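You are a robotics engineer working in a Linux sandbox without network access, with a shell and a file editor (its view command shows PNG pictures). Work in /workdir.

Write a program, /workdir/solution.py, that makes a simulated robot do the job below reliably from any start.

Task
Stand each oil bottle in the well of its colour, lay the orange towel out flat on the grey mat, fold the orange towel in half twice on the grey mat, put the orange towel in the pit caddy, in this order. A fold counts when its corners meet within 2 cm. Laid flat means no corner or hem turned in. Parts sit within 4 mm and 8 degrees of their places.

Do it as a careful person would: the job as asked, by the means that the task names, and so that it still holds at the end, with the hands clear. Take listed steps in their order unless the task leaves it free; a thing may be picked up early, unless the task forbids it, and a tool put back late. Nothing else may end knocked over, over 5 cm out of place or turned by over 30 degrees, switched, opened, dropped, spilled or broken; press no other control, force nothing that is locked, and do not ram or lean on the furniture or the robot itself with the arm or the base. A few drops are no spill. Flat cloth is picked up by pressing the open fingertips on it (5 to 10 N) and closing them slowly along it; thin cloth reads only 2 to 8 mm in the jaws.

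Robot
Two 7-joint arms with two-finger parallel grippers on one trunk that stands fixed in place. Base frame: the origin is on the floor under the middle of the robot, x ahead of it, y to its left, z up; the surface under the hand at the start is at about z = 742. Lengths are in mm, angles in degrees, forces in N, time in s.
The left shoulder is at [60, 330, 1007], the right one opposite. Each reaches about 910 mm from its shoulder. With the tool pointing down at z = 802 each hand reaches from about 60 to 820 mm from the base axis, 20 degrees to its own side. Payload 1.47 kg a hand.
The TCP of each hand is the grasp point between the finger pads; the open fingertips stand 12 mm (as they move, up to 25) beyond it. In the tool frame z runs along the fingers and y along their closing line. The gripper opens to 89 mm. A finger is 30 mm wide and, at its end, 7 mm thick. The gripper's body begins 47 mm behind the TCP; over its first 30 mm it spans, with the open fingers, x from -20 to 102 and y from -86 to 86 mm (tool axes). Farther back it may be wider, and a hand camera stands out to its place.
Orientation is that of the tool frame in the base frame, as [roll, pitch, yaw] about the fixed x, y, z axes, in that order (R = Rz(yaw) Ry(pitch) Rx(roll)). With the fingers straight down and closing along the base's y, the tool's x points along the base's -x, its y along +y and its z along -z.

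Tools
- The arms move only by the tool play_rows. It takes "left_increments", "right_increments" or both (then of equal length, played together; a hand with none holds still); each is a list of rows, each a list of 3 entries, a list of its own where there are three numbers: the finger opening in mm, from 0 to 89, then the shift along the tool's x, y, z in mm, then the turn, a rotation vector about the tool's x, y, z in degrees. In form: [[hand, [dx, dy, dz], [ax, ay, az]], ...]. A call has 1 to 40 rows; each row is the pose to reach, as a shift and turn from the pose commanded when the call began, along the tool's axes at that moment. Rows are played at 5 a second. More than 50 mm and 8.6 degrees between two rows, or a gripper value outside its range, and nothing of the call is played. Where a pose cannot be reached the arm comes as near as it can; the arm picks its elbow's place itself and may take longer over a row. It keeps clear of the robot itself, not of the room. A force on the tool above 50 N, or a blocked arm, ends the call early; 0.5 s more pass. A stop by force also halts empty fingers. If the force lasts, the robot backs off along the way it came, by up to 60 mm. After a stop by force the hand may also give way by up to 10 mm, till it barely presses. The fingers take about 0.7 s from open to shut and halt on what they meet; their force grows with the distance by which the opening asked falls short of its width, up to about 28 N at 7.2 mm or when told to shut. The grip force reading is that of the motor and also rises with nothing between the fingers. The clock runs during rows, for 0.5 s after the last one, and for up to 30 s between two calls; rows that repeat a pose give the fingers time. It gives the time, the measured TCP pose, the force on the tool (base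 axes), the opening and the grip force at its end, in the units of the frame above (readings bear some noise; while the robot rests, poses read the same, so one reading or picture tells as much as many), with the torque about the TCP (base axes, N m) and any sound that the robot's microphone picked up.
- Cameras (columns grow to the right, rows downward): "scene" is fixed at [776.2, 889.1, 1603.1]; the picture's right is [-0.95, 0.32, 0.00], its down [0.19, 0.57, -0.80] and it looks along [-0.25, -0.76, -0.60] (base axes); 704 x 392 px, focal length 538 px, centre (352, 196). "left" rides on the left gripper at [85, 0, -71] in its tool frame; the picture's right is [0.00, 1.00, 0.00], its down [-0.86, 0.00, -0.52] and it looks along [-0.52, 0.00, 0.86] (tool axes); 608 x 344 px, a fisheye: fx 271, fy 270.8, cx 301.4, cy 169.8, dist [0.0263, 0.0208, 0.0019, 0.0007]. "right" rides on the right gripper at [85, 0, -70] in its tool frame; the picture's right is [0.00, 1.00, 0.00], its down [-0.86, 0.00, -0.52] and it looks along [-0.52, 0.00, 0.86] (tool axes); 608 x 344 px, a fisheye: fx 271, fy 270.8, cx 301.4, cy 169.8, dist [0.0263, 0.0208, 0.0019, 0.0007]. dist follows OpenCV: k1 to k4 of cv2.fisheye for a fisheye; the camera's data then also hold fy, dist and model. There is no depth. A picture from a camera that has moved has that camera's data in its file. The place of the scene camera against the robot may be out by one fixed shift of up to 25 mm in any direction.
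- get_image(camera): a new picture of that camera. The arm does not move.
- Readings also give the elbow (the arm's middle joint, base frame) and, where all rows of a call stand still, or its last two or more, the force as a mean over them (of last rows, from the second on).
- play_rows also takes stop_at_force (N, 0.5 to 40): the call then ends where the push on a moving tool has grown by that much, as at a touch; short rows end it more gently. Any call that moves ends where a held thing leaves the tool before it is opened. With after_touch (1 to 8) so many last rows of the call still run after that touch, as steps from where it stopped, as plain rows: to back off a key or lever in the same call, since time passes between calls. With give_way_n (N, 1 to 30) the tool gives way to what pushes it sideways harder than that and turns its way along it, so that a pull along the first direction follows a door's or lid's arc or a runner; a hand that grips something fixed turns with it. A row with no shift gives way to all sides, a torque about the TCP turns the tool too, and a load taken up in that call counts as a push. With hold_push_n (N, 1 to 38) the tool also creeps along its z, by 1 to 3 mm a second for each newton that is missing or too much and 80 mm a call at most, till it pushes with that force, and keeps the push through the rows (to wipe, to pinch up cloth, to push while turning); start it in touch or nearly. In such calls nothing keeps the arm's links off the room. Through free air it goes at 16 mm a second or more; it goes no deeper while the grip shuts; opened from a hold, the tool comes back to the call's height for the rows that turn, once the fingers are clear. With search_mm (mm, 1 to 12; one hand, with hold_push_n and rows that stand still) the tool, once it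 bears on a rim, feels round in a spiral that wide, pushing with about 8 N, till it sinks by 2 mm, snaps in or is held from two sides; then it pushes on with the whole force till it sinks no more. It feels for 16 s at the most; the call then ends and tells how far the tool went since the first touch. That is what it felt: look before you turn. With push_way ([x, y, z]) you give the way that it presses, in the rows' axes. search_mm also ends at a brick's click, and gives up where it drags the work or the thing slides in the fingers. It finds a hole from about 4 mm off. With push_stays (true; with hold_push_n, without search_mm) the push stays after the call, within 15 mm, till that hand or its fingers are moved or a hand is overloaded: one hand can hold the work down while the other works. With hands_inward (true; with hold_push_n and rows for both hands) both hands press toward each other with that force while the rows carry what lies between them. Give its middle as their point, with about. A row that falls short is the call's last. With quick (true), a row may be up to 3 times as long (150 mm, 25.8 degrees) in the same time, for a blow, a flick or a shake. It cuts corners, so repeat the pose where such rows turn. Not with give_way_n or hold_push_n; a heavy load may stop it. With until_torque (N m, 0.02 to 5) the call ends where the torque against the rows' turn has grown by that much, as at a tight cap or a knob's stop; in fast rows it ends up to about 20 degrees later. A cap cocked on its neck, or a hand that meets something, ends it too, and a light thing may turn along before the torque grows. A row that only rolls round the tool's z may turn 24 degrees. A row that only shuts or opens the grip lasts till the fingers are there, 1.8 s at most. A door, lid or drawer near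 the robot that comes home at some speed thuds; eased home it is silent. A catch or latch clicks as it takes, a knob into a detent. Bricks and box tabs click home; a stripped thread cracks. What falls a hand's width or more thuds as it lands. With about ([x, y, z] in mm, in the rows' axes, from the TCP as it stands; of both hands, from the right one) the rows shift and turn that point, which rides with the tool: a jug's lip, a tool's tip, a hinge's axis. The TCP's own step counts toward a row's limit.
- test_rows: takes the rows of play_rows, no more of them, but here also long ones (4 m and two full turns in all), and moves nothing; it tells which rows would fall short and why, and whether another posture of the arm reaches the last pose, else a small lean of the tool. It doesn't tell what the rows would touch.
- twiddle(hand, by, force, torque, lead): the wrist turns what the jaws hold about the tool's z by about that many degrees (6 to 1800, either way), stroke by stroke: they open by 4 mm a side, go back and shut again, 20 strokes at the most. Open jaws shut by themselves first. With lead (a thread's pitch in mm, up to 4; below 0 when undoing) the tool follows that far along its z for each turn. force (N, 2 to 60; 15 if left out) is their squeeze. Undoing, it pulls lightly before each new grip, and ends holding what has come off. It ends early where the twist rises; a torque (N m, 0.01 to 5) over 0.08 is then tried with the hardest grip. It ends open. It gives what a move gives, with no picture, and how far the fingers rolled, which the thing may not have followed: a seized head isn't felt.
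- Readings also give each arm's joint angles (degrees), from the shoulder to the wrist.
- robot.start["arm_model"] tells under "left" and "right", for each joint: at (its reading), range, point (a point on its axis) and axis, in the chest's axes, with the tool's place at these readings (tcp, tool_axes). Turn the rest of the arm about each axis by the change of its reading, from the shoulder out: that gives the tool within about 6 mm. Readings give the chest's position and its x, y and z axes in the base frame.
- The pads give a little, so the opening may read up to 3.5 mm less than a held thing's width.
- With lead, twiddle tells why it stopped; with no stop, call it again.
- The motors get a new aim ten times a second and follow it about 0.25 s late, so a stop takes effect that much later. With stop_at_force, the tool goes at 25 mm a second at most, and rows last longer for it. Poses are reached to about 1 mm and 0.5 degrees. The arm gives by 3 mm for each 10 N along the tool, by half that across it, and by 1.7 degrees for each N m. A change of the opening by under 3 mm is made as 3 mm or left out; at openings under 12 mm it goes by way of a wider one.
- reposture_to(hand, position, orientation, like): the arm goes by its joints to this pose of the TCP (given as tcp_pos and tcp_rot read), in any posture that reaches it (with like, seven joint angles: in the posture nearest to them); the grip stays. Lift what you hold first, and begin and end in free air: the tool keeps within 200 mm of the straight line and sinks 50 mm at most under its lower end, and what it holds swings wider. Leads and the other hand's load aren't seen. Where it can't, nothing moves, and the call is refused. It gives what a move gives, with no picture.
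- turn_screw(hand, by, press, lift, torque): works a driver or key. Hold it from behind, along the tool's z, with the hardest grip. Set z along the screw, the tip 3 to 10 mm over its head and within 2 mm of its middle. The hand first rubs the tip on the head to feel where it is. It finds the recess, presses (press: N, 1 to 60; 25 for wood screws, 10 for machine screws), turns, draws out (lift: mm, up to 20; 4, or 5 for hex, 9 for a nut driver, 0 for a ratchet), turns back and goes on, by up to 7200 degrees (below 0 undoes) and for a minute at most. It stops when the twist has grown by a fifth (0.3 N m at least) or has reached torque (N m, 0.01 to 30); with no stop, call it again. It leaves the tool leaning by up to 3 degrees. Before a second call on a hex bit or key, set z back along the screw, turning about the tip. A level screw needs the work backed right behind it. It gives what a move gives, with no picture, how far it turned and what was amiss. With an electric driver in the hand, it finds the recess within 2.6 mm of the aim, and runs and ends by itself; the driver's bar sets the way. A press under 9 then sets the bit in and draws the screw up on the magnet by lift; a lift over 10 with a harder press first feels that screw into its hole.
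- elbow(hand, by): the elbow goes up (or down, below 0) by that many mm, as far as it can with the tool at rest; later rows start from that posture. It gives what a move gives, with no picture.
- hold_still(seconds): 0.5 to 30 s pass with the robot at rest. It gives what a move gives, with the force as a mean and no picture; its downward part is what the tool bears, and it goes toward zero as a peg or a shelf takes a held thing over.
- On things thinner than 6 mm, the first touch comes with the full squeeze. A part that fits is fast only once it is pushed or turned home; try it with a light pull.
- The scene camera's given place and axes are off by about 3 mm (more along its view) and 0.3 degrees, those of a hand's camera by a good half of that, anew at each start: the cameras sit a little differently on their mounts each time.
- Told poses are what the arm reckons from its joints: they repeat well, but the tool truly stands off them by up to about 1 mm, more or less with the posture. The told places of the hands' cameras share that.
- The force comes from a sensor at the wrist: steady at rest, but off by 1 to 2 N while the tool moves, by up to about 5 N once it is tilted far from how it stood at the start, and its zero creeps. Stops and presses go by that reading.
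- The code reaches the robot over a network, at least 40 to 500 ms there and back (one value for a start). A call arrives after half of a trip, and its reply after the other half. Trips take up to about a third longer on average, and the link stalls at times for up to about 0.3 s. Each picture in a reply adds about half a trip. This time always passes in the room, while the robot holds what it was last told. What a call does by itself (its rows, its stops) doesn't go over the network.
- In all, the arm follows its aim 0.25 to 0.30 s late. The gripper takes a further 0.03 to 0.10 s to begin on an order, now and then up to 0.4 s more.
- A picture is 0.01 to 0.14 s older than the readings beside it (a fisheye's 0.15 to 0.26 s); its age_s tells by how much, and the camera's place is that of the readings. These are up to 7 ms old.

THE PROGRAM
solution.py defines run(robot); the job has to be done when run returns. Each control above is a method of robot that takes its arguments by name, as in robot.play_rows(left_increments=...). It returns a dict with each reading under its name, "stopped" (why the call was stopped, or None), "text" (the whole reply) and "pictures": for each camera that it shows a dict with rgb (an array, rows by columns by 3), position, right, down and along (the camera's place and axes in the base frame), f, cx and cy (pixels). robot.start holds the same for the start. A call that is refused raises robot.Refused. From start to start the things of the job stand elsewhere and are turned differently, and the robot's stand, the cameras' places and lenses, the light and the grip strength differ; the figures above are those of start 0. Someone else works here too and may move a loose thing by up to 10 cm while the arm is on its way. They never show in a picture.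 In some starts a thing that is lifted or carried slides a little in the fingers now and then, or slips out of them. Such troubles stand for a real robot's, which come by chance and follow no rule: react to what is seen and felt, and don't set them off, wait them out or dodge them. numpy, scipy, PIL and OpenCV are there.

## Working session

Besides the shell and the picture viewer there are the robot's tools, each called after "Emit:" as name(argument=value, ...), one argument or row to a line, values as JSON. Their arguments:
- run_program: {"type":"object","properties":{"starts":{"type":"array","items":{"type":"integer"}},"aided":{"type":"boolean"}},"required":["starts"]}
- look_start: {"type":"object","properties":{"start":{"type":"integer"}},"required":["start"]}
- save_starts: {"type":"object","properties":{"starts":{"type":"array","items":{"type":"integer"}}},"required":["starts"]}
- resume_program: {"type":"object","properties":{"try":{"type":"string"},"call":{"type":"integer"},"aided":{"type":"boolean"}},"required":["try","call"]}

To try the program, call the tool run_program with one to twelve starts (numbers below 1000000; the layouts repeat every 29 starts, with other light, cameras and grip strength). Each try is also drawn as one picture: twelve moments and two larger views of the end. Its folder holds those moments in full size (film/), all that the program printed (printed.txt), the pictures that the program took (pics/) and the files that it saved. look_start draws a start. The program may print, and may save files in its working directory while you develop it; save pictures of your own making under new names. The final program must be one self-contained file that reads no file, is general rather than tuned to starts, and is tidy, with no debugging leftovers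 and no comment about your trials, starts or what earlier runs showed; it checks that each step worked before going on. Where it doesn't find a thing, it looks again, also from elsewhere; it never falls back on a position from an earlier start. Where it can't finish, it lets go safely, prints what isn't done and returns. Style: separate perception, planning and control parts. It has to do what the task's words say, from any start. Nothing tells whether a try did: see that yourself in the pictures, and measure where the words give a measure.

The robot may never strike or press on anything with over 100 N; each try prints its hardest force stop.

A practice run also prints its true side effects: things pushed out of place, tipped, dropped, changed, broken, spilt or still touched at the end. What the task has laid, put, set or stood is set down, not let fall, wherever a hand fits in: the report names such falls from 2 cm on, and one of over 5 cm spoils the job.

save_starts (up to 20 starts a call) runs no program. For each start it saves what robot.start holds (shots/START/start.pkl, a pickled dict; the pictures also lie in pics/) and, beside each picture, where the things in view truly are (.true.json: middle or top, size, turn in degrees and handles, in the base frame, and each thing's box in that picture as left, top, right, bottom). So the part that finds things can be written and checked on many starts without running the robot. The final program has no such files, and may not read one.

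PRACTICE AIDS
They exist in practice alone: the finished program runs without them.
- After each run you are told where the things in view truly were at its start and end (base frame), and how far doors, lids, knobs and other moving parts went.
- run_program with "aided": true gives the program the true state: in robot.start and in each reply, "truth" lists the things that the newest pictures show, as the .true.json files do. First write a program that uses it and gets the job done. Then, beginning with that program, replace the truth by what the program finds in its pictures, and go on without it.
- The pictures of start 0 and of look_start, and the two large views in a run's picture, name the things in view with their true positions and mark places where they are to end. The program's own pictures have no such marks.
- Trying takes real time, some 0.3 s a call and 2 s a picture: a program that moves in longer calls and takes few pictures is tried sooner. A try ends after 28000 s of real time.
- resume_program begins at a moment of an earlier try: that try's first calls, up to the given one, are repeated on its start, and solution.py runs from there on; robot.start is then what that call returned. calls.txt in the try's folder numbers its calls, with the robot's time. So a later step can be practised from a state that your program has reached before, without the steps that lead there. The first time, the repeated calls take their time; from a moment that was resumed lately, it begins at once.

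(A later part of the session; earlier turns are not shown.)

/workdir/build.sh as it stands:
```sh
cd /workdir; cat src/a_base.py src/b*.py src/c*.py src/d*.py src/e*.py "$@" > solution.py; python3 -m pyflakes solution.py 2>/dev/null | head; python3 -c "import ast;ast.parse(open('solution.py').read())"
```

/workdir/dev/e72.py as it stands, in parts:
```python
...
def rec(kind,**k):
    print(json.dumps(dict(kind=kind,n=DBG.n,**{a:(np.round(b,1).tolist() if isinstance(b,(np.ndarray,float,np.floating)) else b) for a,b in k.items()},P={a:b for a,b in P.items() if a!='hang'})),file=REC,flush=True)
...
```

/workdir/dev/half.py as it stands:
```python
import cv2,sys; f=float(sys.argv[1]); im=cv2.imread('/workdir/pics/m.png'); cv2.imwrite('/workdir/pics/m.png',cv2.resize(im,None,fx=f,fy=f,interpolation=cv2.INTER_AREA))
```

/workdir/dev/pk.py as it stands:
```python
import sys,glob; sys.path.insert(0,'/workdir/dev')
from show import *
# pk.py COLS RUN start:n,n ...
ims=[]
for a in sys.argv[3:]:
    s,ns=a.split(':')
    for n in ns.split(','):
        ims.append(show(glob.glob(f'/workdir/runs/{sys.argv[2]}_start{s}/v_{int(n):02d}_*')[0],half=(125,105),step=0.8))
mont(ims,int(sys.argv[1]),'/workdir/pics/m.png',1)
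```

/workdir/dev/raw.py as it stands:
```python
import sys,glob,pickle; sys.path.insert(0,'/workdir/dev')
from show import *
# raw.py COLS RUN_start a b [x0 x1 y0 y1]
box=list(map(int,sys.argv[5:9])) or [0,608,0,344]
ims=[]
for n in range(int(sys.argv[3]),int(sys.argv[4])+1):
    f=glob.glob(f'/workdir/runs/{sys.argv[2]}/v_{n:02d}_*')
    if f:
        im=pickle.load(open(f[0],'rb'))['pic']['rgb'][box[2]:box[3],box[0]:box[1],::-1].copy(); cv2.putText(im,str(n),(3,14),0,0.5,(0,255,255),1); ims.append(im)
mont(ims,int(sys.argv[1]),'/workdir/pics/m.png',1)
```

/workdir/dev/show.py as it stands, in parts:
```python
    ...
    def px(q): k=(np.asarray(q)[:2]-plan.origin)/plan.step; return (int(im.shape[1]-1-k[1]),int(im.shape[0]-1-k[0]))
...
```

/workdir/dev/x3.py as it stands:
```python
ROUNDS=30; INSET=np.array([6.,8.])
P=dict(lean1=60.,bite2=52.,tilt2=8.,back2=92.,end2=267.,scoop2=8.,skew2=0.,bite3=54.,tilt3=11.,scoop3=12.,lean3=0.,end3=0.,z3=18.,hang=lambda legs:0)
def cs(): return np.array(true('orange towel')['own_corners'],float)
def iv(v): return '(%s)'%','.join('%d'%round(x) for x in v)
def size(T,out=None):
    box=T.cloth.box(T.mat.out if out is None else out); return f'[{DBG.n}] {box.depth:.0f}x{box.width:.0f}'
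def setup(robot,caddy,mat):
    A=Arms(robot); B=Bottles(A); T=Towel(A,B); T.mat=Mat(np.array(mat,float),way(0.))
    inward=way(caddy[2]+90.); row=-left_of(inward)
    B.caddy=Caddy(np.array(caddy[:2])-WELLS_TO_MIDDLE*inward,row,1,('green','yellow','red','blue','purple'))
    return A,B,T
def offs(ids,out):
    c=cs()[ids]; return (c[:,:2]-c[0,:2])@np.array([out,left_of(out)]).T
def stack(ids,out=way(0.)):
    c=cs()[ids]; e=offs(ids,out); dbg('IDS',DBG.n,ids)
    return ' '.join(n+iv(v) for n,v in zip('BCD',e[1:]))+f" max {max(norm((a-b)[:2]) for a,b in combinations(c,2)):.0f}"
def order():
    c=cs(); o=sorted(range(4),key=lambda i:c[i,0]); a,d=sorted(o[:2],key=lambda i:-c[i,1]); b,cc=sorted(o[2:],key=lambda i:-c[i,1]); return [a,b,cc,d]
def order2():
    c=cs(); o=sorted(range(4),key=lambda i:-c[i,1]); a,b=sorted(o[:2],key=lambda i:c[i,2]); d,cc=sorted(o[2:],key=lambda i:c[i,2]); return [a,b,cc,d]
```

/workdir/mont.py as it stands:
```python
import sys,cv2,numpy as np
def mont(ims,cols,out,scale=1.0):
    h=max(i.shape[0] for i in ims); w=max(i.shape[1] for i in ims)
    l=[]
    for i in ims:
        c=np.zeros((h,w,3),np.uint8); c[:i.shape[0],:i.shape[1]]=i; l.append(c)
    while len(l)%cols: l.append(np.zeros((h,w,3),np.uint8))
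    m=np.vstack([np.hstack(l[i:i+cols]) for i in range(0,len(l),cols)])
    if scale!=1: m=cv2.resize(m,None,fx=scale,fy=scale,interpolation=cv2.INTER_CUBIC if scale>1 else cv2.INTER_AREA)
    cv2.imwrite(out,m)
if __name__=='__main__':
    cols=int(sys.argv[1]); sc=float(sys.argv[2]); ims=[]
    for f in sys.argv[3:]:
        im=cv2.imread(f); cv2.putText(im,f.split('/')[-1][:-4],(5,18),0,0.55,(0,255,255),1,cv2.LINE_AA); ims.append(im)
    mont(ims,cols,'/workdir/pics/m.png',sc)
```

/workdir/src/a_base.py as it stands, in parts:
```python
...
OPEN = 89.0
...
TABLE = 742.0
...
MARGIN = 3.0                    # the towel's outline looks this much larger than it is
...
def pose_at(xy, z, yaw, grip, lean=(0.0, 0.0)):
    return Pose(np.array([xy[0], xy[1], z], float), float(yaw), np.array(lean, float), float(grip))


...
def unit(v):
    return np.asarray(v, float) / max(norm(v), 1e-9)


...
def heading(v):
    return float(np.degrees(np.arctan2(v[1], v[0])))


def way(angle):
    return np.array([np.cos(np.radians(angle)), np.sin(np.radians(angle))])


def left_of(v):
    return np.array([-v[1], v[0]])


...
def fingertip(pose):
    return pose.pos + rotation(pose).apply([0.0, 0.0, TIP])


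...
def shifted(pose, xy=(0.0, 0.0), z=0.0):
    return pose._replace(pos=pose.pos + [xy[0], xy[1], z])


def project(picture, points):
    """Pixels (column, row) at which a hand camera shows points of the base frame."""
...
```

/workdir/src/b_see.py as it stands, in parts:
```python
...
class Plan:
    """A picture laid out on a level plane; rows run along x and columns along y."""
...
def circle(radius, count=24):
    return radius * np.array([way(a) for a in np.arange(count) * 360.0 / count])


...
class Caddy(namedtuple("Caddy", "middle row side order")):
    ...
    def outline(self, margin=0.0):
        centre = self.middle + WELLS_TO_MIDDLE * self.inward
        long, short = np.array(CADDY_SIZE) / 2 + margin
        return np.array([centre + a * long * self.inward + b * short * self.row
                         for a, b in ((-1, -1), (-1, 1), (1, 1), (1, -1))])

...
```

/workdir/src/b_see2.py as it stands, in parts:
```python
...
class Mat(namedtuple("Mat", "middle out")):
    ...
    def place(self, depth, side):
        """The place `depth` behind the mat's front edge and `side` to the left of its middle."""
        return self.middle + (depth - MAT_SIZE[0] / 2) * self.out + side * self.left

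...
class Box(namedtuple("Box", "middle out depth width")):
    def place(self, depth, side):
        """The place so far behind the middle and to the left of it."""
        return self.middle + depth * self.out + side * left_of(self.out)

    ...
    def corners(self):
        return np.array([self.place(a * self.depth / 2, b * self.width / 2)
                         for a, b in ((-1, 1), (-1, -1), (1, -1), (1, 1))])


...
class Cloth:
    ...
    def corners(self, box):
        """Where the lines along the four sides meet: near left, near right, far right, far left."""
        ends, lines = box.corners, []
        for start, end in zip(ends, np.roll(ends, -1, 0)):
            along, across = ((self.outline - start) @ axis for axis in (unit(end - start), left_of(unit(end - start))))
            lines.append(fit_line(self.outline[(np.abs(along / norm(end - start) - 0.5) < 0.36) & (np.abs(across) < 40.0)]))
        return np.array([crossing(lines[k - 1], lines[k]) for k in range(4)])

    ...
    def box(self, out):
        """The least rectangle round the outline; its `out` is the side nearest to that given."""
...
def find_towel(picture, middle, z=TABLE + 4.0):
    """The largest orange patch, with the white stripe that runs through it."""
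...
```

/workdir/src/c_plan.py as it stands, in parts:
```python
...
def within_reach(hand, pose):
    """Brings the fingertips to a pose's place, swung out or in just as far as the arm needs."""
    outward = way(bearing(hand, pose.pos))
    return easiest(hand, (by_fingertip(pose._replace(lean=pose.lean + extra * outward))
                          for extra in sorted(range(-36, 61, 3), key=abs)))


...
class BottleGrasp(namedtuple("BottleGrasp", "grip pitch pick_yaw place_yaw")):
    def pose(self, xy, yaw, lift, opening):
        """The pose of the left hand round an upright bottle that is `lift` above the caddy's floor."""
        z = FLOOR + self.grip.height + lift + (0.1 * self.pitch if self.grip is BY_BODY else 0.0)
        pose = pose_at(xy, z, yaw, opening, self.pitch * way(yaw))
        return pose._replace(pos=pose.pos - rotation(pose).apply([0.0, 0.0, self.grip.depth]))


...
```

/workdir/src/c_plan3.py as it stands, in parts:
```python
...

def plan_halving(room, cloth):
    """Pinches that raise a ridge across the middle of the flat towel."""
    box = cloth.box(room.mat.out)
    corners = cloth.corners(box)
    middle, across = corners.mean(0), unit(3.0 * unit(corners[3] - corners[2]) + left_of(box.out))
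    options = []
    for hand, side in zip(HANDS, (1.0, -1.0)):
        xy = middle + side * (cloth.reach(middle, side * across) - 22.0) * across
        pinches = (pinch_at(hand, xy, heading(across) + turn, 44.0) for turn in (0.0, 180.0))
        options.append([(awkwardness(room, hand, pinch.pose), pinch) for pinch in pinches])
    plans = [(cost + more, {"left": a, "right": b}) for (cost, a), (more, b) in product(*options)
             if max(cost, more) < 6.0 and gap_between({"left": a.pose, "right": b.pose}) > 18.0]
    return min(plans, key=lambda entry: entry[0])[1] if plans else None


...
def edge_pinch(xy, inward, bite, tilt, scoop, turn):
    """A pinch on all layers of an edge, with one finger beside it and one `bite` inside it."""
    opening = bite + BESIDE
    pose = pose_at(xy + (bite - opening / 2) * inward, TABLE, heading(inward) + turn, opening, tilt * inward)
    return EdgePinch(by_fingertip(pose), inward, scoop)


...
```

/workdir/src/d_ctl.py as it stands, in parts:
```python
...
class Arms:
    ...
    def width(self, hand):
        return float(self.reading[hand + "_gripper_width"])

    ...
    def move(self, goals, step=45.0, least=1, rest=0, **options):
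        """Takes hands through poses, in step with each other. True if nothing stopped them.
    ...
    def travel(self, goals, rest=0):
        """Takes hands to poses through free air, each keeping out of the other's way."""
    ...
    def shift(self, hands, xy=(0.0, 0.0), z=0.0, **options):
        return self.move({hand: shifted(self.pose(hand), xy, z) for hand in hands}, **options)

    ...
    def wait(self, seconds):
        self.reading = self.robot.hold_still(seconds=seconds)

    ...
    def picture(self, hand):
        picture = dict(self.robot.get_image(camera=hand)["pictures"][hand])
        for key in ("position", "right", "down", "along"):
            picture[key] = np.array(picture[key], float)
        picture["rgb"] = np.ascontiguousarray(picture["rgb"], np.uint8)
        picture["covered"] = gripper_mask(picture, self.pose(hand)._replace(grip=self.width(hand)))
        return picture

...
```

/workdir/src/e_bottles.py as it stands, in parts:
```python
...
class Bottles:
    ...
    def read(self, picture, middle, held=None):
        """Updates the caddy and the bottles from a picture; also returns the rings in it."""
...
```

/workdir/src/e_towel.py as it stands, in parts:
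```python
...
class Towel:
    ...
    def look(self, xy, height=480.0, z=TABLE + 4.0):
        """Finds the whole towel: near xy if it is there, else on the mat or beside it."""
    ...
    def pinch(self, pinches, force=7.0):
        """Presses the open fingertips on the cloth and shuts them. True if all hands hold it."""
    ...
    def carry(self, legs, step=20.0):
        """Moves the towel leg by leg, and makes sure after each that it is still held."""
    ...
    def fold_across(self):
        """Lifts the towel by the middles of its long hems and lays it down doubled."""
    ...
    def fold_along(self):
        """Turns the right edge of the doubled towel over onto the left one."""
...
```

```bash
cd /workdir; grep -n "def observe" -A14 dev/*.py | head -40; cat > dev/e73.py <<'E'
def observe(T,xy,ang,d=250.,z=870.):
    A=T.arms; p=pose_at(xy-d*way(ang),z,ang,OPEN,72*way(ang))
    A.travel({'left':p})
def bend_test(T,ids,bite,tilt,scoop,along,leanh,drag,film=False,force=12.):
    A=T.arms; cl=T.cloth; box=cl.box(T.mat.out); out=box.out; over=left_of(out)
    near,far=cl.corners(box)[1:3]; xy=(near+far)/2+MARGIN*over+along*out
    p=edge_pinch(xy,over,bite,tilt,scoop,-90.); yaw=p.pose.yaw; before=offs(ids,out)
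    if not T.pinch({'right':p},force): print('miss'); return
    x0=fingertip(A.pose('right'))[:2]; z0=fingertip(A.pose('right'))[2]-742
    print('w',A.width('right'),'z%.0f'%z0,end=' ')
    if film: observe(T,x0+40*over,-60.); A.wait(.5); A.picture('left')
    def at(s,z,l): return {'right':within_reach('right',pose_at(x0+s*over,TABLE+z,yaw,0.,l*over))}
    def go(legs,step):
        if not film: return T.carry(legs,step)
        for l in legs: T.carry([l],step); A.wait(.5); A.picture('left')
    t=tilt+scoop
    go([at(10,60,t),at(40,110,t),at(60,160,leanh)],15.); A.wait(1.)
    if not film: A.picture('right')
    c=cs()[ids]-fingertip(A.pose('right')); print('hang',*[iv(v) for v in c],end=' ')
    go([at(70+drag,115,leanh),at(55+drag,85,leanh),at(25+drag,50,t),at(drag,z0+10,t),at(0,z0+3,t)],12.)
    p0=A.pose('right')
    A.move({'right':shifted(p0,-(bite-5)/2*over)._replace(grip=bite+9)},least=6,rest=2)
    A.shift(['right'],z=60.,step=12.); A.shift(['right'],z=80.)
    if film: A.picture('left')
    T.look(box.middle,260.,TABLE+12); out=T.cloth.box(T.mat.out).out; print(size(T),stack(ids,out),'d',*[iv(v) for v in (offs(ids,out)-before)[1:]])
def run(robot):
    A,B,T=setup(robot,(631,3,-166),(465,-255))
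    T.look(T.mat.place(150,40),330.,TABLE+6); ids=order2()
    T.fold_along(); print(P['w2'],size(T),stack(ids))
    for v in ((42.,8.,8.,0.,16.,10.,True),(42.,8.,8.,0.,0.,10.),(55.,8.,8.,0.,16.,10.),(34.,8.,8.,0.,30.,10.)):
        print(v,end=' '); bend_test(T,ids,*v)
E
sh build.sh dev/x3.py dev/e73.py dev/hook.py
```

```text
dev/x_common.py:30:def observe(T,xy,d=260.,z=860.,lean=62.,az=-90.):
dev/x_common.py-31-    T.arms.move({'left':pose_at(xy-d*way(az),z,az,OPEN,lean*way(az))})
dev/x_common.py-32-def snap(T):
dev/x_common.py-33-    im=T.arms.robot.get_image(camera='left')['pictures']['left']['rgb']; FILM.append(np.array(im)); cv2.imwrite(f'film_{len(FILM):02d}.png',np.array(im)[...,::-1])
dev/x_common.py-34-def filmed(T,legs,step):
dev/x_common.py-35-    for leg in legs:
dev/x_common.py-36-        T.arms.move(leg,step=step,rest=2); snap(T)
dev/x_common.py-37-def snap(T,cam='left'):
dev/x_common.py-38-    im=T.arms.robot.get_image(camera=cam)['pictures'][cam]['rgb']; FILM.append(np.array(im)); cv2.imwrite(f'film_{len(FILM):02d}.png',np.array(im)[...,::-1])
```

Emit:
resume_program(
  try="056_start1",
  call=175,
  aided=true,
)

```text
start 1: the program ran to its end; ended at 514 s after 127 calls; force stops 0; side effects: none; picture: runs/073_start1/film.png
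truly, at the start (base frame, mm): pit caddy middle [631.0, 4.0, 761.0], turned -166.0 degrees; green capped oil middle [564.0, 41.0, 793.0], turned -166.0 degrees; yellow capped oil middle [673.0, 68.0, 792.0], turned -166.0 degrees; red capped oil middle [603.0, -1.0, 793.0], turned -166.0 degrees; blue capped oil middle [618.0, 55.0, 792.0], turned -166.0 degrees; purple capped oil middle [658.0, 13.0, 793.0], turned -166.0 degrees; orange towel middle [323.0, 154.0, 762.0], its own corners [[334.0, 143.0, 743.0], [412.0, 199.0, 751.0], [356.0, 238.0, 776.0], [361.0, 19.0, 743.0]], 25% lying open; grey mat top [465.0, -255.0, 741.0], turned 90.0 degrees; pit caddy top [636.0, -16.0, 745.0], turned 14.0 degrees; red tape gun middle [624.0, 302.0, 769.0], turned 10.0 degrees; brown spares carton right bottom flap middle [499.0, 465.0, 744.0], turned to -0.0 degrees (shut 90.0, open 0.0); brown spares carton back bottom flap middle [495.0, 495.0, 751.0], turned to 0.0 degrees (shut 90.0, open 0.0); brown spares carton right wall middle [582.0, 465.0, 744.0], turned to 2.0 degrees (shut 90.0, open 0.0); brown spares carton back wall middle [582.0, 495.0, 751.0], turned to 178.0 degrees (shut 90.0, open 0.0)
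truly, at the end (base frame, mm): pit caddy middle [631.0, 4.0, 761.0], turned -166.0 degrees; green capped oil middle [672.0, 132.0, 792.0], turned -157.0 degrees; yellow capped oil middle [638.0, 123.0, 792.0], turned -166.0 degrees; red capped oil middle [603.0, 115.0, 792.0], turned -174.0 degrees; blue capped oil middle [569.0, 107.0, 792.0], turned -166.0 degrees; purple capped oil middle [535.0, 98.0, 792.0], turned -166.0 degrees; orange towel middle [363.0, -130.0, 763.0], its own corners [[440.0, -113.0, 744.0], [410.0, -134.0, 744.0], [433.0, -125.0, 747.0], [439.0, -95.0, 747.0]], 22% lying open; grey mat top [465.0, -255.0, 741.0], turned 90.0 degrees; pit caddy top [636.0, -16.0, 746.0], turned 14.0 degrees; brown spares carton right bottom flap middle [499.0, 465.0, 744.0], turned to -0.0 degrees (shut 90.0, open 0.0); brown spares carton back bottom flap middle [495.0, 495.0, 751.0], turned to 0.0 degrees (shut 90.0, open 0.0); brown spares carton right wall middle [582.0, 465.0, 744.0], turned to 2.0 degrees (shut 90.0, open 0.0); red tape gun middle [624.0, 302.0, 769.0], turned 10.0 degrees; brown spares carton back wall middle [582.0, 495.0, 751.0], turned to 178.0 degrees (shut 90.0, open 0.0); brown spares carton right top flap middle [664.0, 465.0, 744.0], turned to -0.0 degrees (shut 90.0, open 0.0); brown spares carton back top flap middle [668.0, 495.0, 751.0], turned to 0.0 degrees (shut 90.0, open 0.0)
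truly, parts that move: brown spares carton right bottom flap turns from 90 (shut) to 0 (open) degrees: -0 at the start, -0 to -0 on the way, -0 at the end; brown spares carton back bottom flap turns from 90 (shut) to 0 (open) degrees: 0 at the start, 0 to 0 on the way, 0 at the end; brown spares carton right wall turns from 90 (shut) to 0 (open) degrees: 2 at the start, 2 to 2 on the way, 2 at the end; brown spares carton back wall turns from 90 (shut) to 0 (open) degrees: 178 at the start, 178 to 178 on the way, 178 at the end; brown spares carton back top flap turns from 90 (shut) to 0 (open) degrees: 0 at the start, 0 to 0 on the way, 0 at the end; brown spares carton front bottom flap turns from 90 (shut) to 0 (open) degrees: 0 at the start, 0 to 0 on the way, 0 at the end; brown spares carton left bottom flap turns from 90 (shut) to 0 (open) degrees: 0 at the start, 0 to 0 on the way, 0 at the end; brown spares carton left wall turns from 90 (shut) to 0 (open) degrees: 2 at the start, 2 to 2 on the way, 2 at the end
10.3 [3] 196x144 B(11,2) C(7,19) D(0,-1) max 21
(42.0, 8.0, 8.0, 0.0, 16.0, 10.0, True) w 10.0 z8 hang (71,-23,-115) (86,7,-102) (81,27,-107) (79,29,-72) [14] 196x143 B(11,15) C(5,36) D(-5,14) max 36 d (0,13) (-2,17) (-5,15)
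(42.0, 8.0, 8.0, 0.0, 0.0, 10.0) w 10.8 z9 hang (71,-20,-108) (88,0,-93) (79,11,-106) (81,19,-68) [16] 188x141 B(15,1) C(10,26) D(14,10) max 28 d (4,-14) (5,-10) (19,-3)
(55.0, 8.0, 8.0, 0.0, 16.0, 10.0) w 11.5 z11 hang (46,-33,-110) (77,-14,-92) (73,4,-99) (80,3,-60) [18] 193x142 B(27,12) C(19,38) D(22,12) max 43 d (12,11) (10,13) (8,1)
(34.0, 8.0, 8.0, 0.0, 30.0, 10.0) w 13.7 z12 hang (36,-24,-141) (59,-16,-125) (60,15,-127) (69,-6,-80) [20] 177x143 B(23,9) C(29,39) D(30,21) max 49 d (-4,-3) (9,1) (8,10)
```

```bash
cd /workdir; python3 dev/raw.py 3 073_start1 4 14 100 508 60 344; python3 dev/half.py 0.9
```

```text
(no output)
```

View /workdir/pics/m.png

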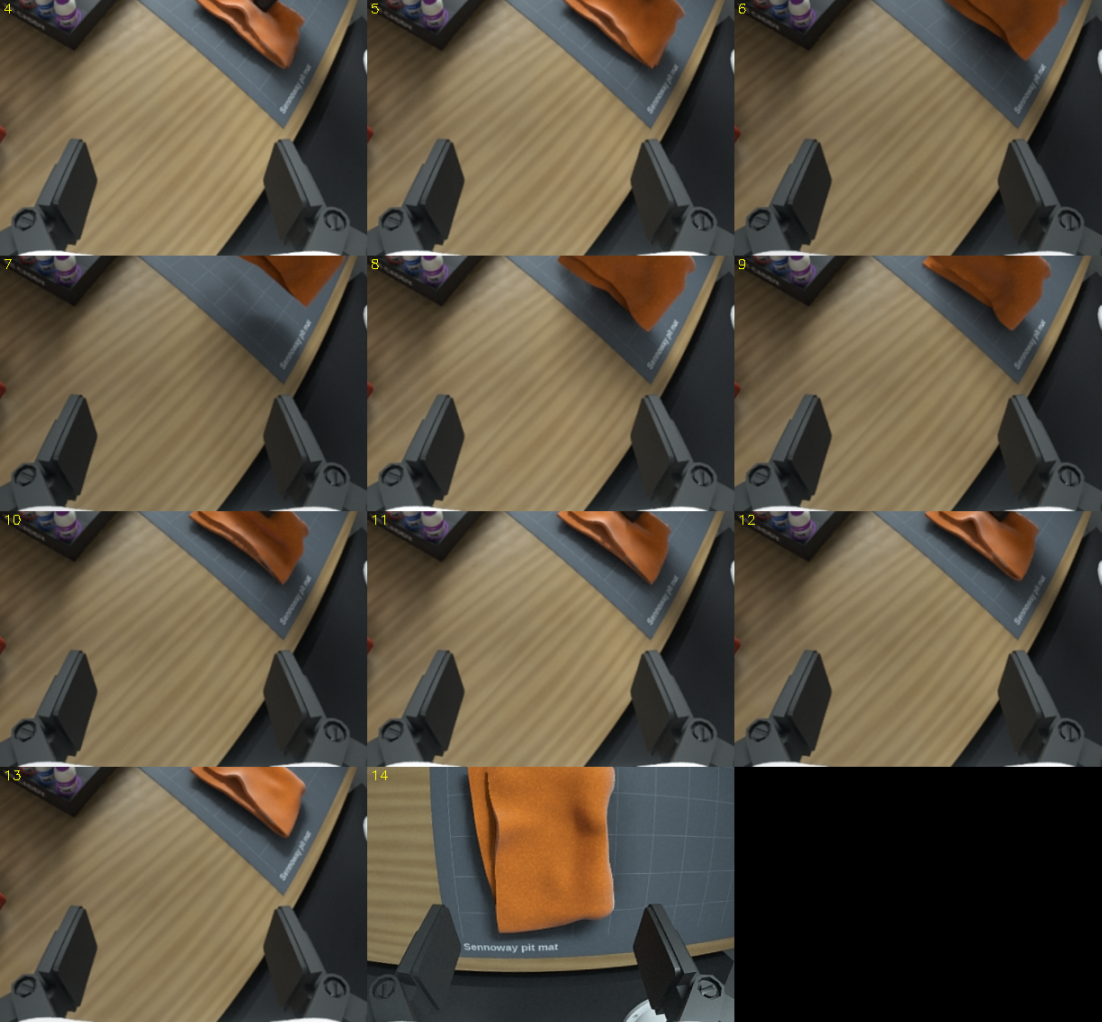

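```bash
cd /workdir; cat > dev/an4.py <<'E'
import sys,glob,json,pickle; sys.path.insert(0,'/workdir/dev')
from show import *
for run in sys.argv[1:]:
  for f in sorted(glob.glob(f'/workdir/runs/{run}*/rec.txt')):
    R=[json.loads(l) for l in open(f)]
    for i,r in enumerate(R):
        if r['kind']!='two': continue
        one=R[i-1]; flat=R[i-2]; c1=np.array(one['c'])[:,:2]; c2=np.array(r['c'])[:,:2]; c0=np.array(flat['c'])[:,:2]
        p=pickle.load(open(glob.glob(f[:-7]+f"v_{one['n']:02d}_*")[0],'rb'))['pic']
        cl=find_towel(p,c1.mean(0)-[90,0],TABLE+6); box=cl.box(way(0.)); q=cl.corners(box); out=unit(q[2]-q[1]); M=np.array([out,left_of(out)]).T
        o=q[2]+MARGIN*left_of(out)
        s=lambda v:'(%4.0f,%4.0f)'%tuple(v)
        print(f[-17:-8],one['n'],r['P']['bite2'],'hd %4.1f'%heading(out),'1:',*[n+s((v-o)@M) for n,v in zip('ABCD',c1)],'2:',*[n+s((v-o)@M) for n,v in zip('ABCD',c2)],'FL',s((q[3]-o)@M),'NL',s((q[0]-o)@M),'NR',s((q[1]-o)@M))
E
python3 dev/an4.py 072; python3 dev/pk.py 4 072 100:31,56 101:25,39 102:30,48 103:26,39; sed -i 's/half=(125,105),step=0.8/half=(125,int(os.environ.get("W",105))),step=float(os.environ.get("S",0.8))/' dev/pk.py;  W=160 S=1.05 python3 dev/pk.py 4 072 100:31,56 101:25,39 100:32,57 101:26,40 102:30,48 103:26,39  102:31,49 103:27,40
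```

```text
_start100 31 56.0 hd -1.8 1: A( -13, 253) B( -10, 262) C(  -1,   4) D( -14,  -4) 2: A(  -8, 254) B(  -5, 263) C(  -5, 264) D( -14, 250) FL (  -7, 264) NL (-196, 257) NR (-194,  -3)
_start100 56 46.0 hd -2.8 1: A( -15, 253) B( -12, 265) C(  -2,  10) D( -14,  -2) 2: A( -12, 247) B( -10, 260) C(  -5, 261) D( -16, 255) FL ( -11, 269) NL (-199, 256) NR (-194,  -3)
_start101 25 56.0 hd -0.7 1: A(  -8, 253) B(  -4, 259) C(  -2,   3) D( -11,  -3) 2: A(  -5, 255) B(  -2, 260) C(  -9, 267) D( -11, 251) FL (  -2, 263) NL (-191, 256) NR (-192,  -3)
_start101 39 56.0 hd  0.6 1: A(  -7, 254) B(  -1, 254) C(  -4,  -1) D( -11,  -3) 2: A(  -5, 255) B(   1, 255) C( -10, 267) D( -13, 245) FL (   1, 258) NL (-189, 257) NR (-194,  -3)
_start102 30 46.0 hd -1.4 1: A( -13, 254) B( -10, 263) C(  -2,   5) D( -11,  -2) 2: A( -10, 250) B(  -7, 258) C(  -7, 263) D( -11, 250) FL (  -4, 269) NL (-195, 256) NR (-194,  -3)
_start102 48 56.0 hd -2.3 1: A( -18, 255) B( -16, 262) C(  -7,   9) D( -16,  -3) 2: A( -16, 253) B( -14, 261) C( -15, 259) D( -20, 241) FL ( -11, 270) NL (-202, 257) NR (-195,  -3)
_start103 26 46.0 hd -2.3 1: A( -14, 250) B( -13, 262) C(  -2,   5) D( -11,  -7) 2: A( -12, 245) B( -11, 257) C( -52, 227) D( -17, 251) FL ( -10, 267) NL (-197, 252) NR (-191,  -3)
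_start103 39 56.0 hd -2.3 1: A( -18, 250) B( -14, 260) C(  -1,   6) D( -19,  -6) 2: A( -14, 247) B( -10, 257) C( -11, 271) D( -23, 260) FL ( -10, 264) NL (-199, 253) NR (-192,  -3)
```

View /workdir/pics/m.png

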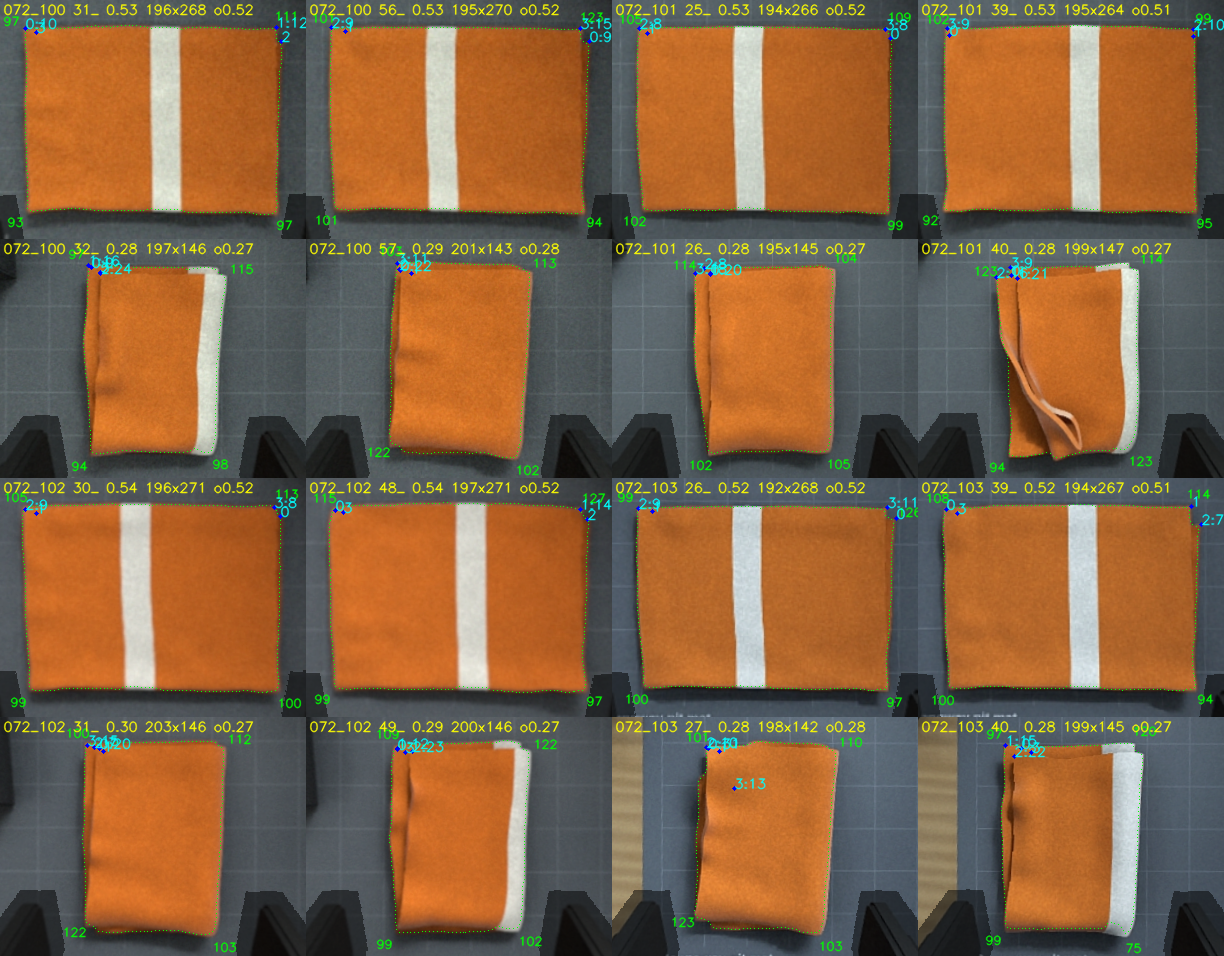

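```bash
cd /workdir; cat > dev/cu.py <<'E'
import sys,glob,json,pickle; sys.path.insert(0,'/workdir/dev')
from show import *
ims=[]
for run in sys.argv[2:]:
  for f in sorted(glob.glob(f'/workdir/runs/{run}*/rec.txt')):
    for r in map(json.loads,open(f)):
        if r['kind']!='close': continue
        p=pickle.load(open(glob.glob(f[:-7]+f"v_{r['n']:02d}_*")[0],'rb'))['pic']
        c=np.array(r['c']); px=project(p,c); m=np.int32(px[1:].mean(0)); h=50
        im=cv2.copyMakeBorder(p['rgb'][...,::-1],h,h,h,h,0)[m[1]:m[1]+2*h,m[0]:m[0]+2*h]
        im=np.uint8(np.clip(cv2.resize(im,None,fx=2,fy=2,interpolation=cv2.INTER_CUBIC)*(230/np.percentile(im,99)),0,255))
        for n,q in zip('ABCD',px):
            q=tuple(np.int32((q-m+h)*2).tolist()); cv2.circle(im,q,1,(255,0,0),-1); cv2.putText(im,n,(q[0]+2,q[1]+9),0,0.3,(255,255,0),1,cv2.LINE_AA)
        cv2.putText(im,f"{f[-11:-8]} {r['n']}",(2,12),0,0.4,(0,255,255),1); ims.append(im)
mont(ims,int(sys.argv[1]),'/workdir/pics/m.png',1)
E
python3 dev/cu.py 6 072
```

```text
(no output)
```

View /workdir/pics/m.png

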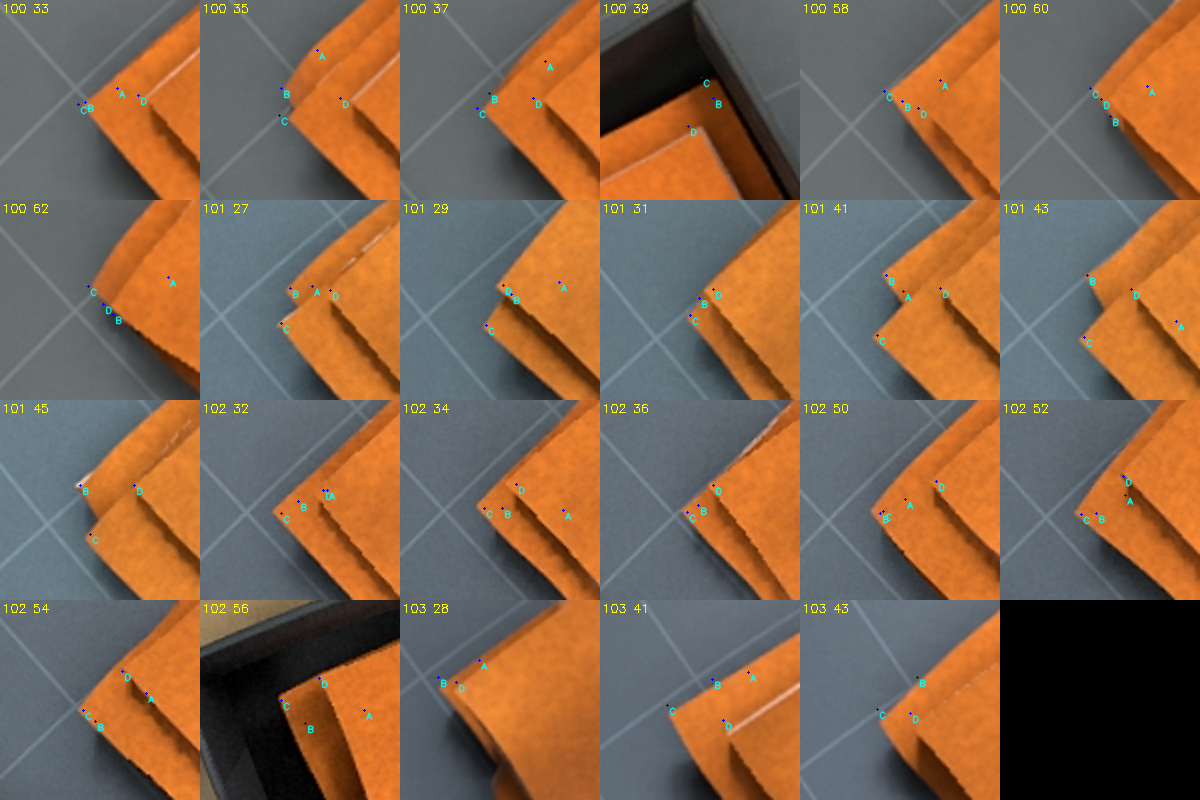

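```bash
cd /workdir; cat > dev/edge.py <<'E'
import sys,glob,pickle; sys.path.insert(0,'/workdir/dev')
from show import *
p=pickle.load(open(glob.glob('/workdir/runs/073_start1/v_14_*')[0],'rb'))['pic']
pl=Plan(p,(230,-180),(80,150),741.,0.5)
prof=pl.rgb[:,270:330].mean(1)
for i in range(60,170,4): print(pl.origin[0]+i*0.5,np.round(prof[i],2))
a=cv2.imread('/workdir/shots/1/pics/'+[f for f in os.listdir('/workdir/shots/1/pics') if 'scene' in f and f.endswith('png')][0])
b=cv2.imread('/workdir/shots/1/pics/'+[f for f in os.listdir('/workdir/shots/1/pics') if 'left' in f and f.endswith('png')][0])
mont([a,b],2,'/workdir/pics/m.png',1)
E
python3 dev/edge.py
```

```text
180.0 [0.07 0.08 0.09]
182.0 [0.05 0.06 0.07]
184.0 [0.05 0.06 0.06]
186.0 [0.05 0.05 0.05]
188.0 [0.08 0.07 0.04]
190.0 [0.31 0.28 0.21]
192.0 [0.51 0.46 0.34]
194.0 [0.53 0.47 0.34]
196.0 [0.54 0.49 0.34]
198.0 [0.55 0.49 0.35]
200.0 [0.54 0.49 0.35]
202.0 [0.53 0.47 0.33]
204.0 [0.52 0.46 0.32]
206.0 [0.5  0.44 0.31]
208.0 [0.49 0.43 0.29]
210.0 [0.49 0.43 0.3 ]
212.0 [0.46 0.42 0.34]
214.0 [0.34 0.35 0.33]
216.0 [0.29 0.34 0.36]
218.0 [0.29 0.34 0.37]
220.0 [0.29 0.34 0.37]
222.0 [0.29 0.34 0.38]
224.0 [0.29 0.35 0.38]
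226.0 [0.29 0.34 0.38]
228.0 [0.29 0.34 0.38]
230.0 [0.29 0.34 0.38]
232.0 [0.29 0.34 0.37]
234.0 [0.28 0.33 0.37]
```

View /workdir/pics/m.png

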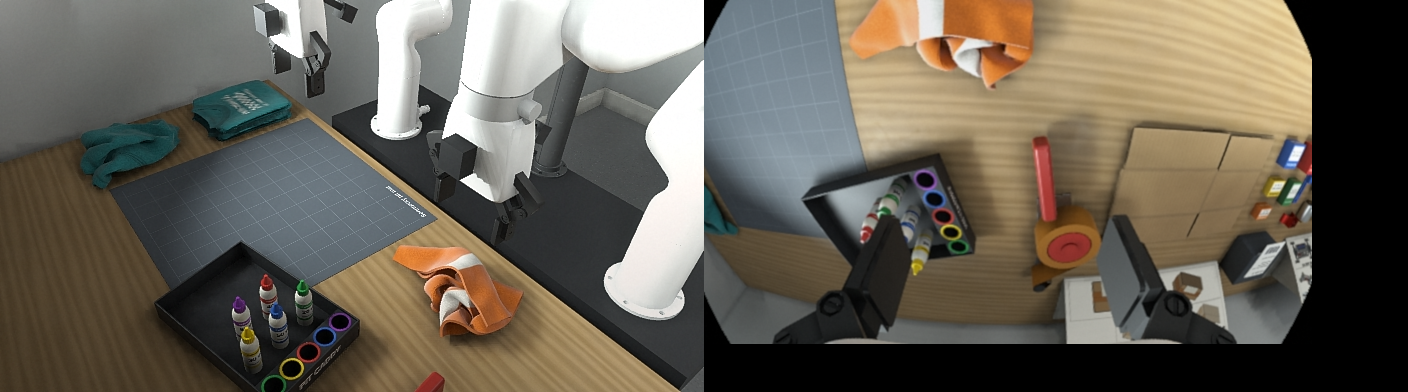

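```bash
cd /workdir; python3 - <<'E'
import re
s=open('src/c_plan3.py').read()+open('src/c_plan2.py').read()
for f in ('src/c_plan2.py','src/c_plan3.py'):
    t=open(f).read()
    if 'def plan_halving' in t:
        t=t.replace("middle, across = corners.mean(0), unit(","middle, across = corners.mean(0) + P['bias1'] * box.out, unit(")
        open(f,'w').write(t); print(f)
E
sed -i 's/P=dict(lean1=60.,/P=dict(bias1=4.,lean1=62.,/' dev/x3.py
cat > dev/x4.py <<'E'
def carry_test(T,ids,ang=135.,aside=0.,bite=50.,tilt=11.,scoop=8.,lean=0.,zr=22.,lr=0.,drag=0.,op=38.,rows=6,force=12.,home=None,roll_=0.,turn=-90.):
    A=T.arms
    corner,out=T.cloth.stack(T.mat.out); inward=way(heading(out)-ang); before=offs(ids,out)
    if ang>140:
        xy=corner-aside*left_of(out); near=T.cloth.outline[np.abs((T.cloth.outline-xy)@left_of(inward))<15]
        xy=xy+(((near-xy)@inward).min()+MARGIN)*inward
    else: xy=corner
    p=edge_pinch(xy,inward,bite,tilt,scoop,turn); yaw=p.pose.yaw
    if not T.pinch({'left':p},force): print('miss'); T.look(corner,260.,TABLE+12); return
    x0=fingertip(A.pose('left'))[:2]; z0=fingertip(A.pose('left'))[2]-742
    diag=unit(unit(T.cloth.middle-x0)+inward); side=left_of(inward)*np.sign(left_of(inward)@(T.cloth.middle-x0))
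    print('w',A.width('left'),'z%.0f'%z0,end=' ')
    def at(s,z,l,r=0.): return {'left':within_reach('left',pose_at(x0+s*diag,TABLE+z,yaw,0.,l*inward-r*roll_*side))}
    T.carry([at(15,70,tilt+scoop,.3),at(55,135,14.,.7),at(120,240,0.,1.)],15.); A.wait(1.)
    if home is not None: x0=x0+home-T.cloth.middle+drag*diag
    T.carry([at(140,200,lean,1.),at(135,175,lean,1.),at(90,118,lean,1.),at(45,70,lean,.7),at(12,zr+12,lr,.3),at(-drag,zr,lr)],12.)
    p0=A.pose('left')
    A.move({'left':shifted(p0,-(op-12)/2*inward)._replace(grip=op)},least=rows,rest=2)
    A.shift(['left'],z=50.,step=12.); A.shift(['left'],z=90.)
    T.look(x0+55*diag,260.,TABLE+12); out=T.cloth.box(T.mat.out).out; print(size(T),stack(ids,out),'d',*[iv(v) for v in (offs(ids,out)-before)[1:]],'z',iv(cs()[ids,2]-742))
E
cat > dev/e74.py <<'E'
def run(robot):
    A,B,T=setup(robot,(631,3,-166),(465,-255))
    T.look(T.mat.place(230,0)); ids=order()
    T.fold_across(); print(size(T),stack(ids)); P['end2']=264.; P['back2']=95.
    T.fold_along(); print(P['w2'],size(T),stack(ids)); home=T.cloth.middle
    for v in (dict(ang=180.,aside=26.,bite=48.),dict(ang=180.,aside=26.,bite=48.,roll_=25.),dict(),dict(ang=160.,aside=16.,bite=48.),dict(zr=28.),dict(ang=180.,aside=40.,bite=48.,zr=28.)):
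        print(v,end=' '); carry_test(T,ids,home=home,**v)
E
sh build.sh dev/x3.py dev/x4.py dev/e74.py dev/hook.py
```

```text
src/c_plan3.py
```

Emit:
resume_program(
  try="056_start1",
  call=155,
  aided=true,
)

```text
start 1: the program ran to its end; ended at 639 s after 169 calls; force stops 0; side effects: none; picture: runs/074_start1/film.png
truly, at the start (base frame, mm): pit caddy middle [631.0, 4.0, 761.0], turned -166.0 degrees; green capped oil middle [564.0, 41.0, 793.0], turned -166.0 degrees; yellow capped oil middle [673.0, 68.0, 792.0], turned -166.0 degrees; red capped oil middle [603.0, -1.0, 793.0], turned -166.0 degrees; blue capped oil middle [618.0, 55.0, 792.0], turned -166.0 degrees; purple capped oil middle [658.0, 13.0, 793.0], turned -166.0 degrees; orange towel middle [323.0, 154.0, 762.0], its own corners [[334.0, 143.0, 743.0], [412.0, 199.0, 751.0], [356.0, 238.0, 776.0], [361.0, 19.0, 743.0]], 25% lying open; grey mat top [465.0, -255.0, 741.0], turned 90.0 degrees; pit caddy top [636.0, -16.0, 745.0], turned 14.0 degrees; red tape gun middle [624.0, 302.0, 769.0], turned 10.0 degrees; brown spares carton right bottom flap middle [499.0, 465.0, 744.0], turned to -0.0 degrees (shut 90.0, open 0.0); brown spares carton back bottom flap middle [495.0, 495.0, 751.0], turned to 0.0 degrees (shut 90.0, open 0.0); brown spares carton right wall middle [582.0, 465.0, 744.0], turned to 2.0 degrees (shut 90.0, open 0.0); brown spares carton back wall middle [582.0, 495.0, 751.0], turned to 178.0 degrees (shut 90.0, open 0.0)
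truly, at the end (base frame, mm): pit caddy middle [635.0, -15.0, 762.0], turned -178.0 degrees; green capped oil middle [702.0, 101.0, 792.0], turned -170.0 degrees; yellow capped oil middle [666.0, 101.0, 792.0], turned -179.0 degrees; red capped oil middle [631.0, 99.0, 792.0], turned 173.0 degrees; blue capped oil middle [595.0, 98.0, 792.0], turned -178.0 degrees; purple capped oil middle [559.0, 96.0, 792.0], turned -177.0 degrees; orange towel middle [358.0, -137.0, 756.0], its own corners [[339.0, -234.0, 752.0], [261.0, -199.0, 747.0], [378.0, -197.0, 744.0], [334.0, -243.0, 744.0]], 30% lying open; grey mat top [465.0, -255.0, 741.0], turned 90.0 degrees; pit caddy top [636.0, -36.0, 746.0], turned 2.0 degrees; brown spares carton right bottom flap middle [499.0, 465.0, 744.0], turned to -0.0 degrees (shut 90.0, open 0.0); brown spares carton back bottom flap middle [495.0, 495.0, 751.0], turned to 0.0 degrees (shut 90.0, open 0.0); brown spares carton right wall middle [582.0, 465.0, 744.0], turned to 2.0 degrees (shut 90.0, open 0.0); red tape gun middle [624.0, 302.0, 769.0], turned 10.0 degrees; brown spares carton back wall middle [582.0, 495.0, 751.0], turned to 178.0 degrees (shut 90.0, open 0.0); brown spares carton back top flap middle [668.0, 495.0, 751.0], turned to 0.0 degrees (shut 90.0, open 0.0)
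truly, parts that move: brown spares carton right bottom flap turns from 90 (shut) to 0 (open) degrees: -0 at the start, -0 to -0 on the way, -0 at the end; brown spares carton back bottom flap turns from 90 (shut) to 0 (open) degrees: 0 at the start, 0 to 0 on the way, 0 at the end; brown spares carton right wall turns from 90 (shut) to 0 (open) degrees: 2 at the start, 2 to 2 on the way, 2 at the end; brown spares carton back wall turns from 90 (shut) to 0 (open) degrees: 178 at the start, 178 to 178 on the way, 178 at the end; brown spares carton back top flap turns from 90 (shut) to 0 (open) degrees: 0 at the start, 0 to 0 on the way, 0 at the end; brown spares carton front bottom flap turns from 90 (shut) to 0 (open) degrees: 0 at the start, 0 to 0 on the way, 0 at the end
[4] 196x266 B(4,9) C(8,-247) D(-5,-255) max 264
11.5 [5] 194x141 B(4,9) C(-2,19) D(-10,4) max 19
{'ang': 180.0, 'aside': 26.0, 'bite': 48.0} w 12.8 z10 [7] 196x139 B(6,7) C(0,20) D(-11,3) max 21 d (2,-2) (2,1) (-1,-2) z (2,8,17,20)
{'ang': 180.0, 'aside': 26.0, 'bite': 48.0, 'roll_': 25.0} w 12.4 z10 [8] 193x138 B(6,9) C(6,14) D(-7,-4) max 22 d (0,2) (6,-6) (4,-6) z (2,8,16,20)
{} w 7.2 z10 [10] 192x158 B(111,21) C(106,32) D(87,15) max 113 d (105,12) (100,18) (94,18) z (3,2,10,14)
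{'ang': 160.0, 'aside': 16.0, 'bite': 48.0} w 10.0 z6 [12] 147x196 B(40,-94) C(45,-93) D(21,-88) max 103 d (-69,-123) (-59,-133) (-65,-110) z (2,2,10,17)
{'zr': 28.0} miss
{'ang': 180.0, 'aside': 40.0, 'bite': 48.0, 'zr': 28.0} w 14.8 z10 [15] 213x154 B(103,-55) C(43,-74) D(51,-68) max 117 d (60,38) (-5,16) (24,18) z (5,2,2,10)
```

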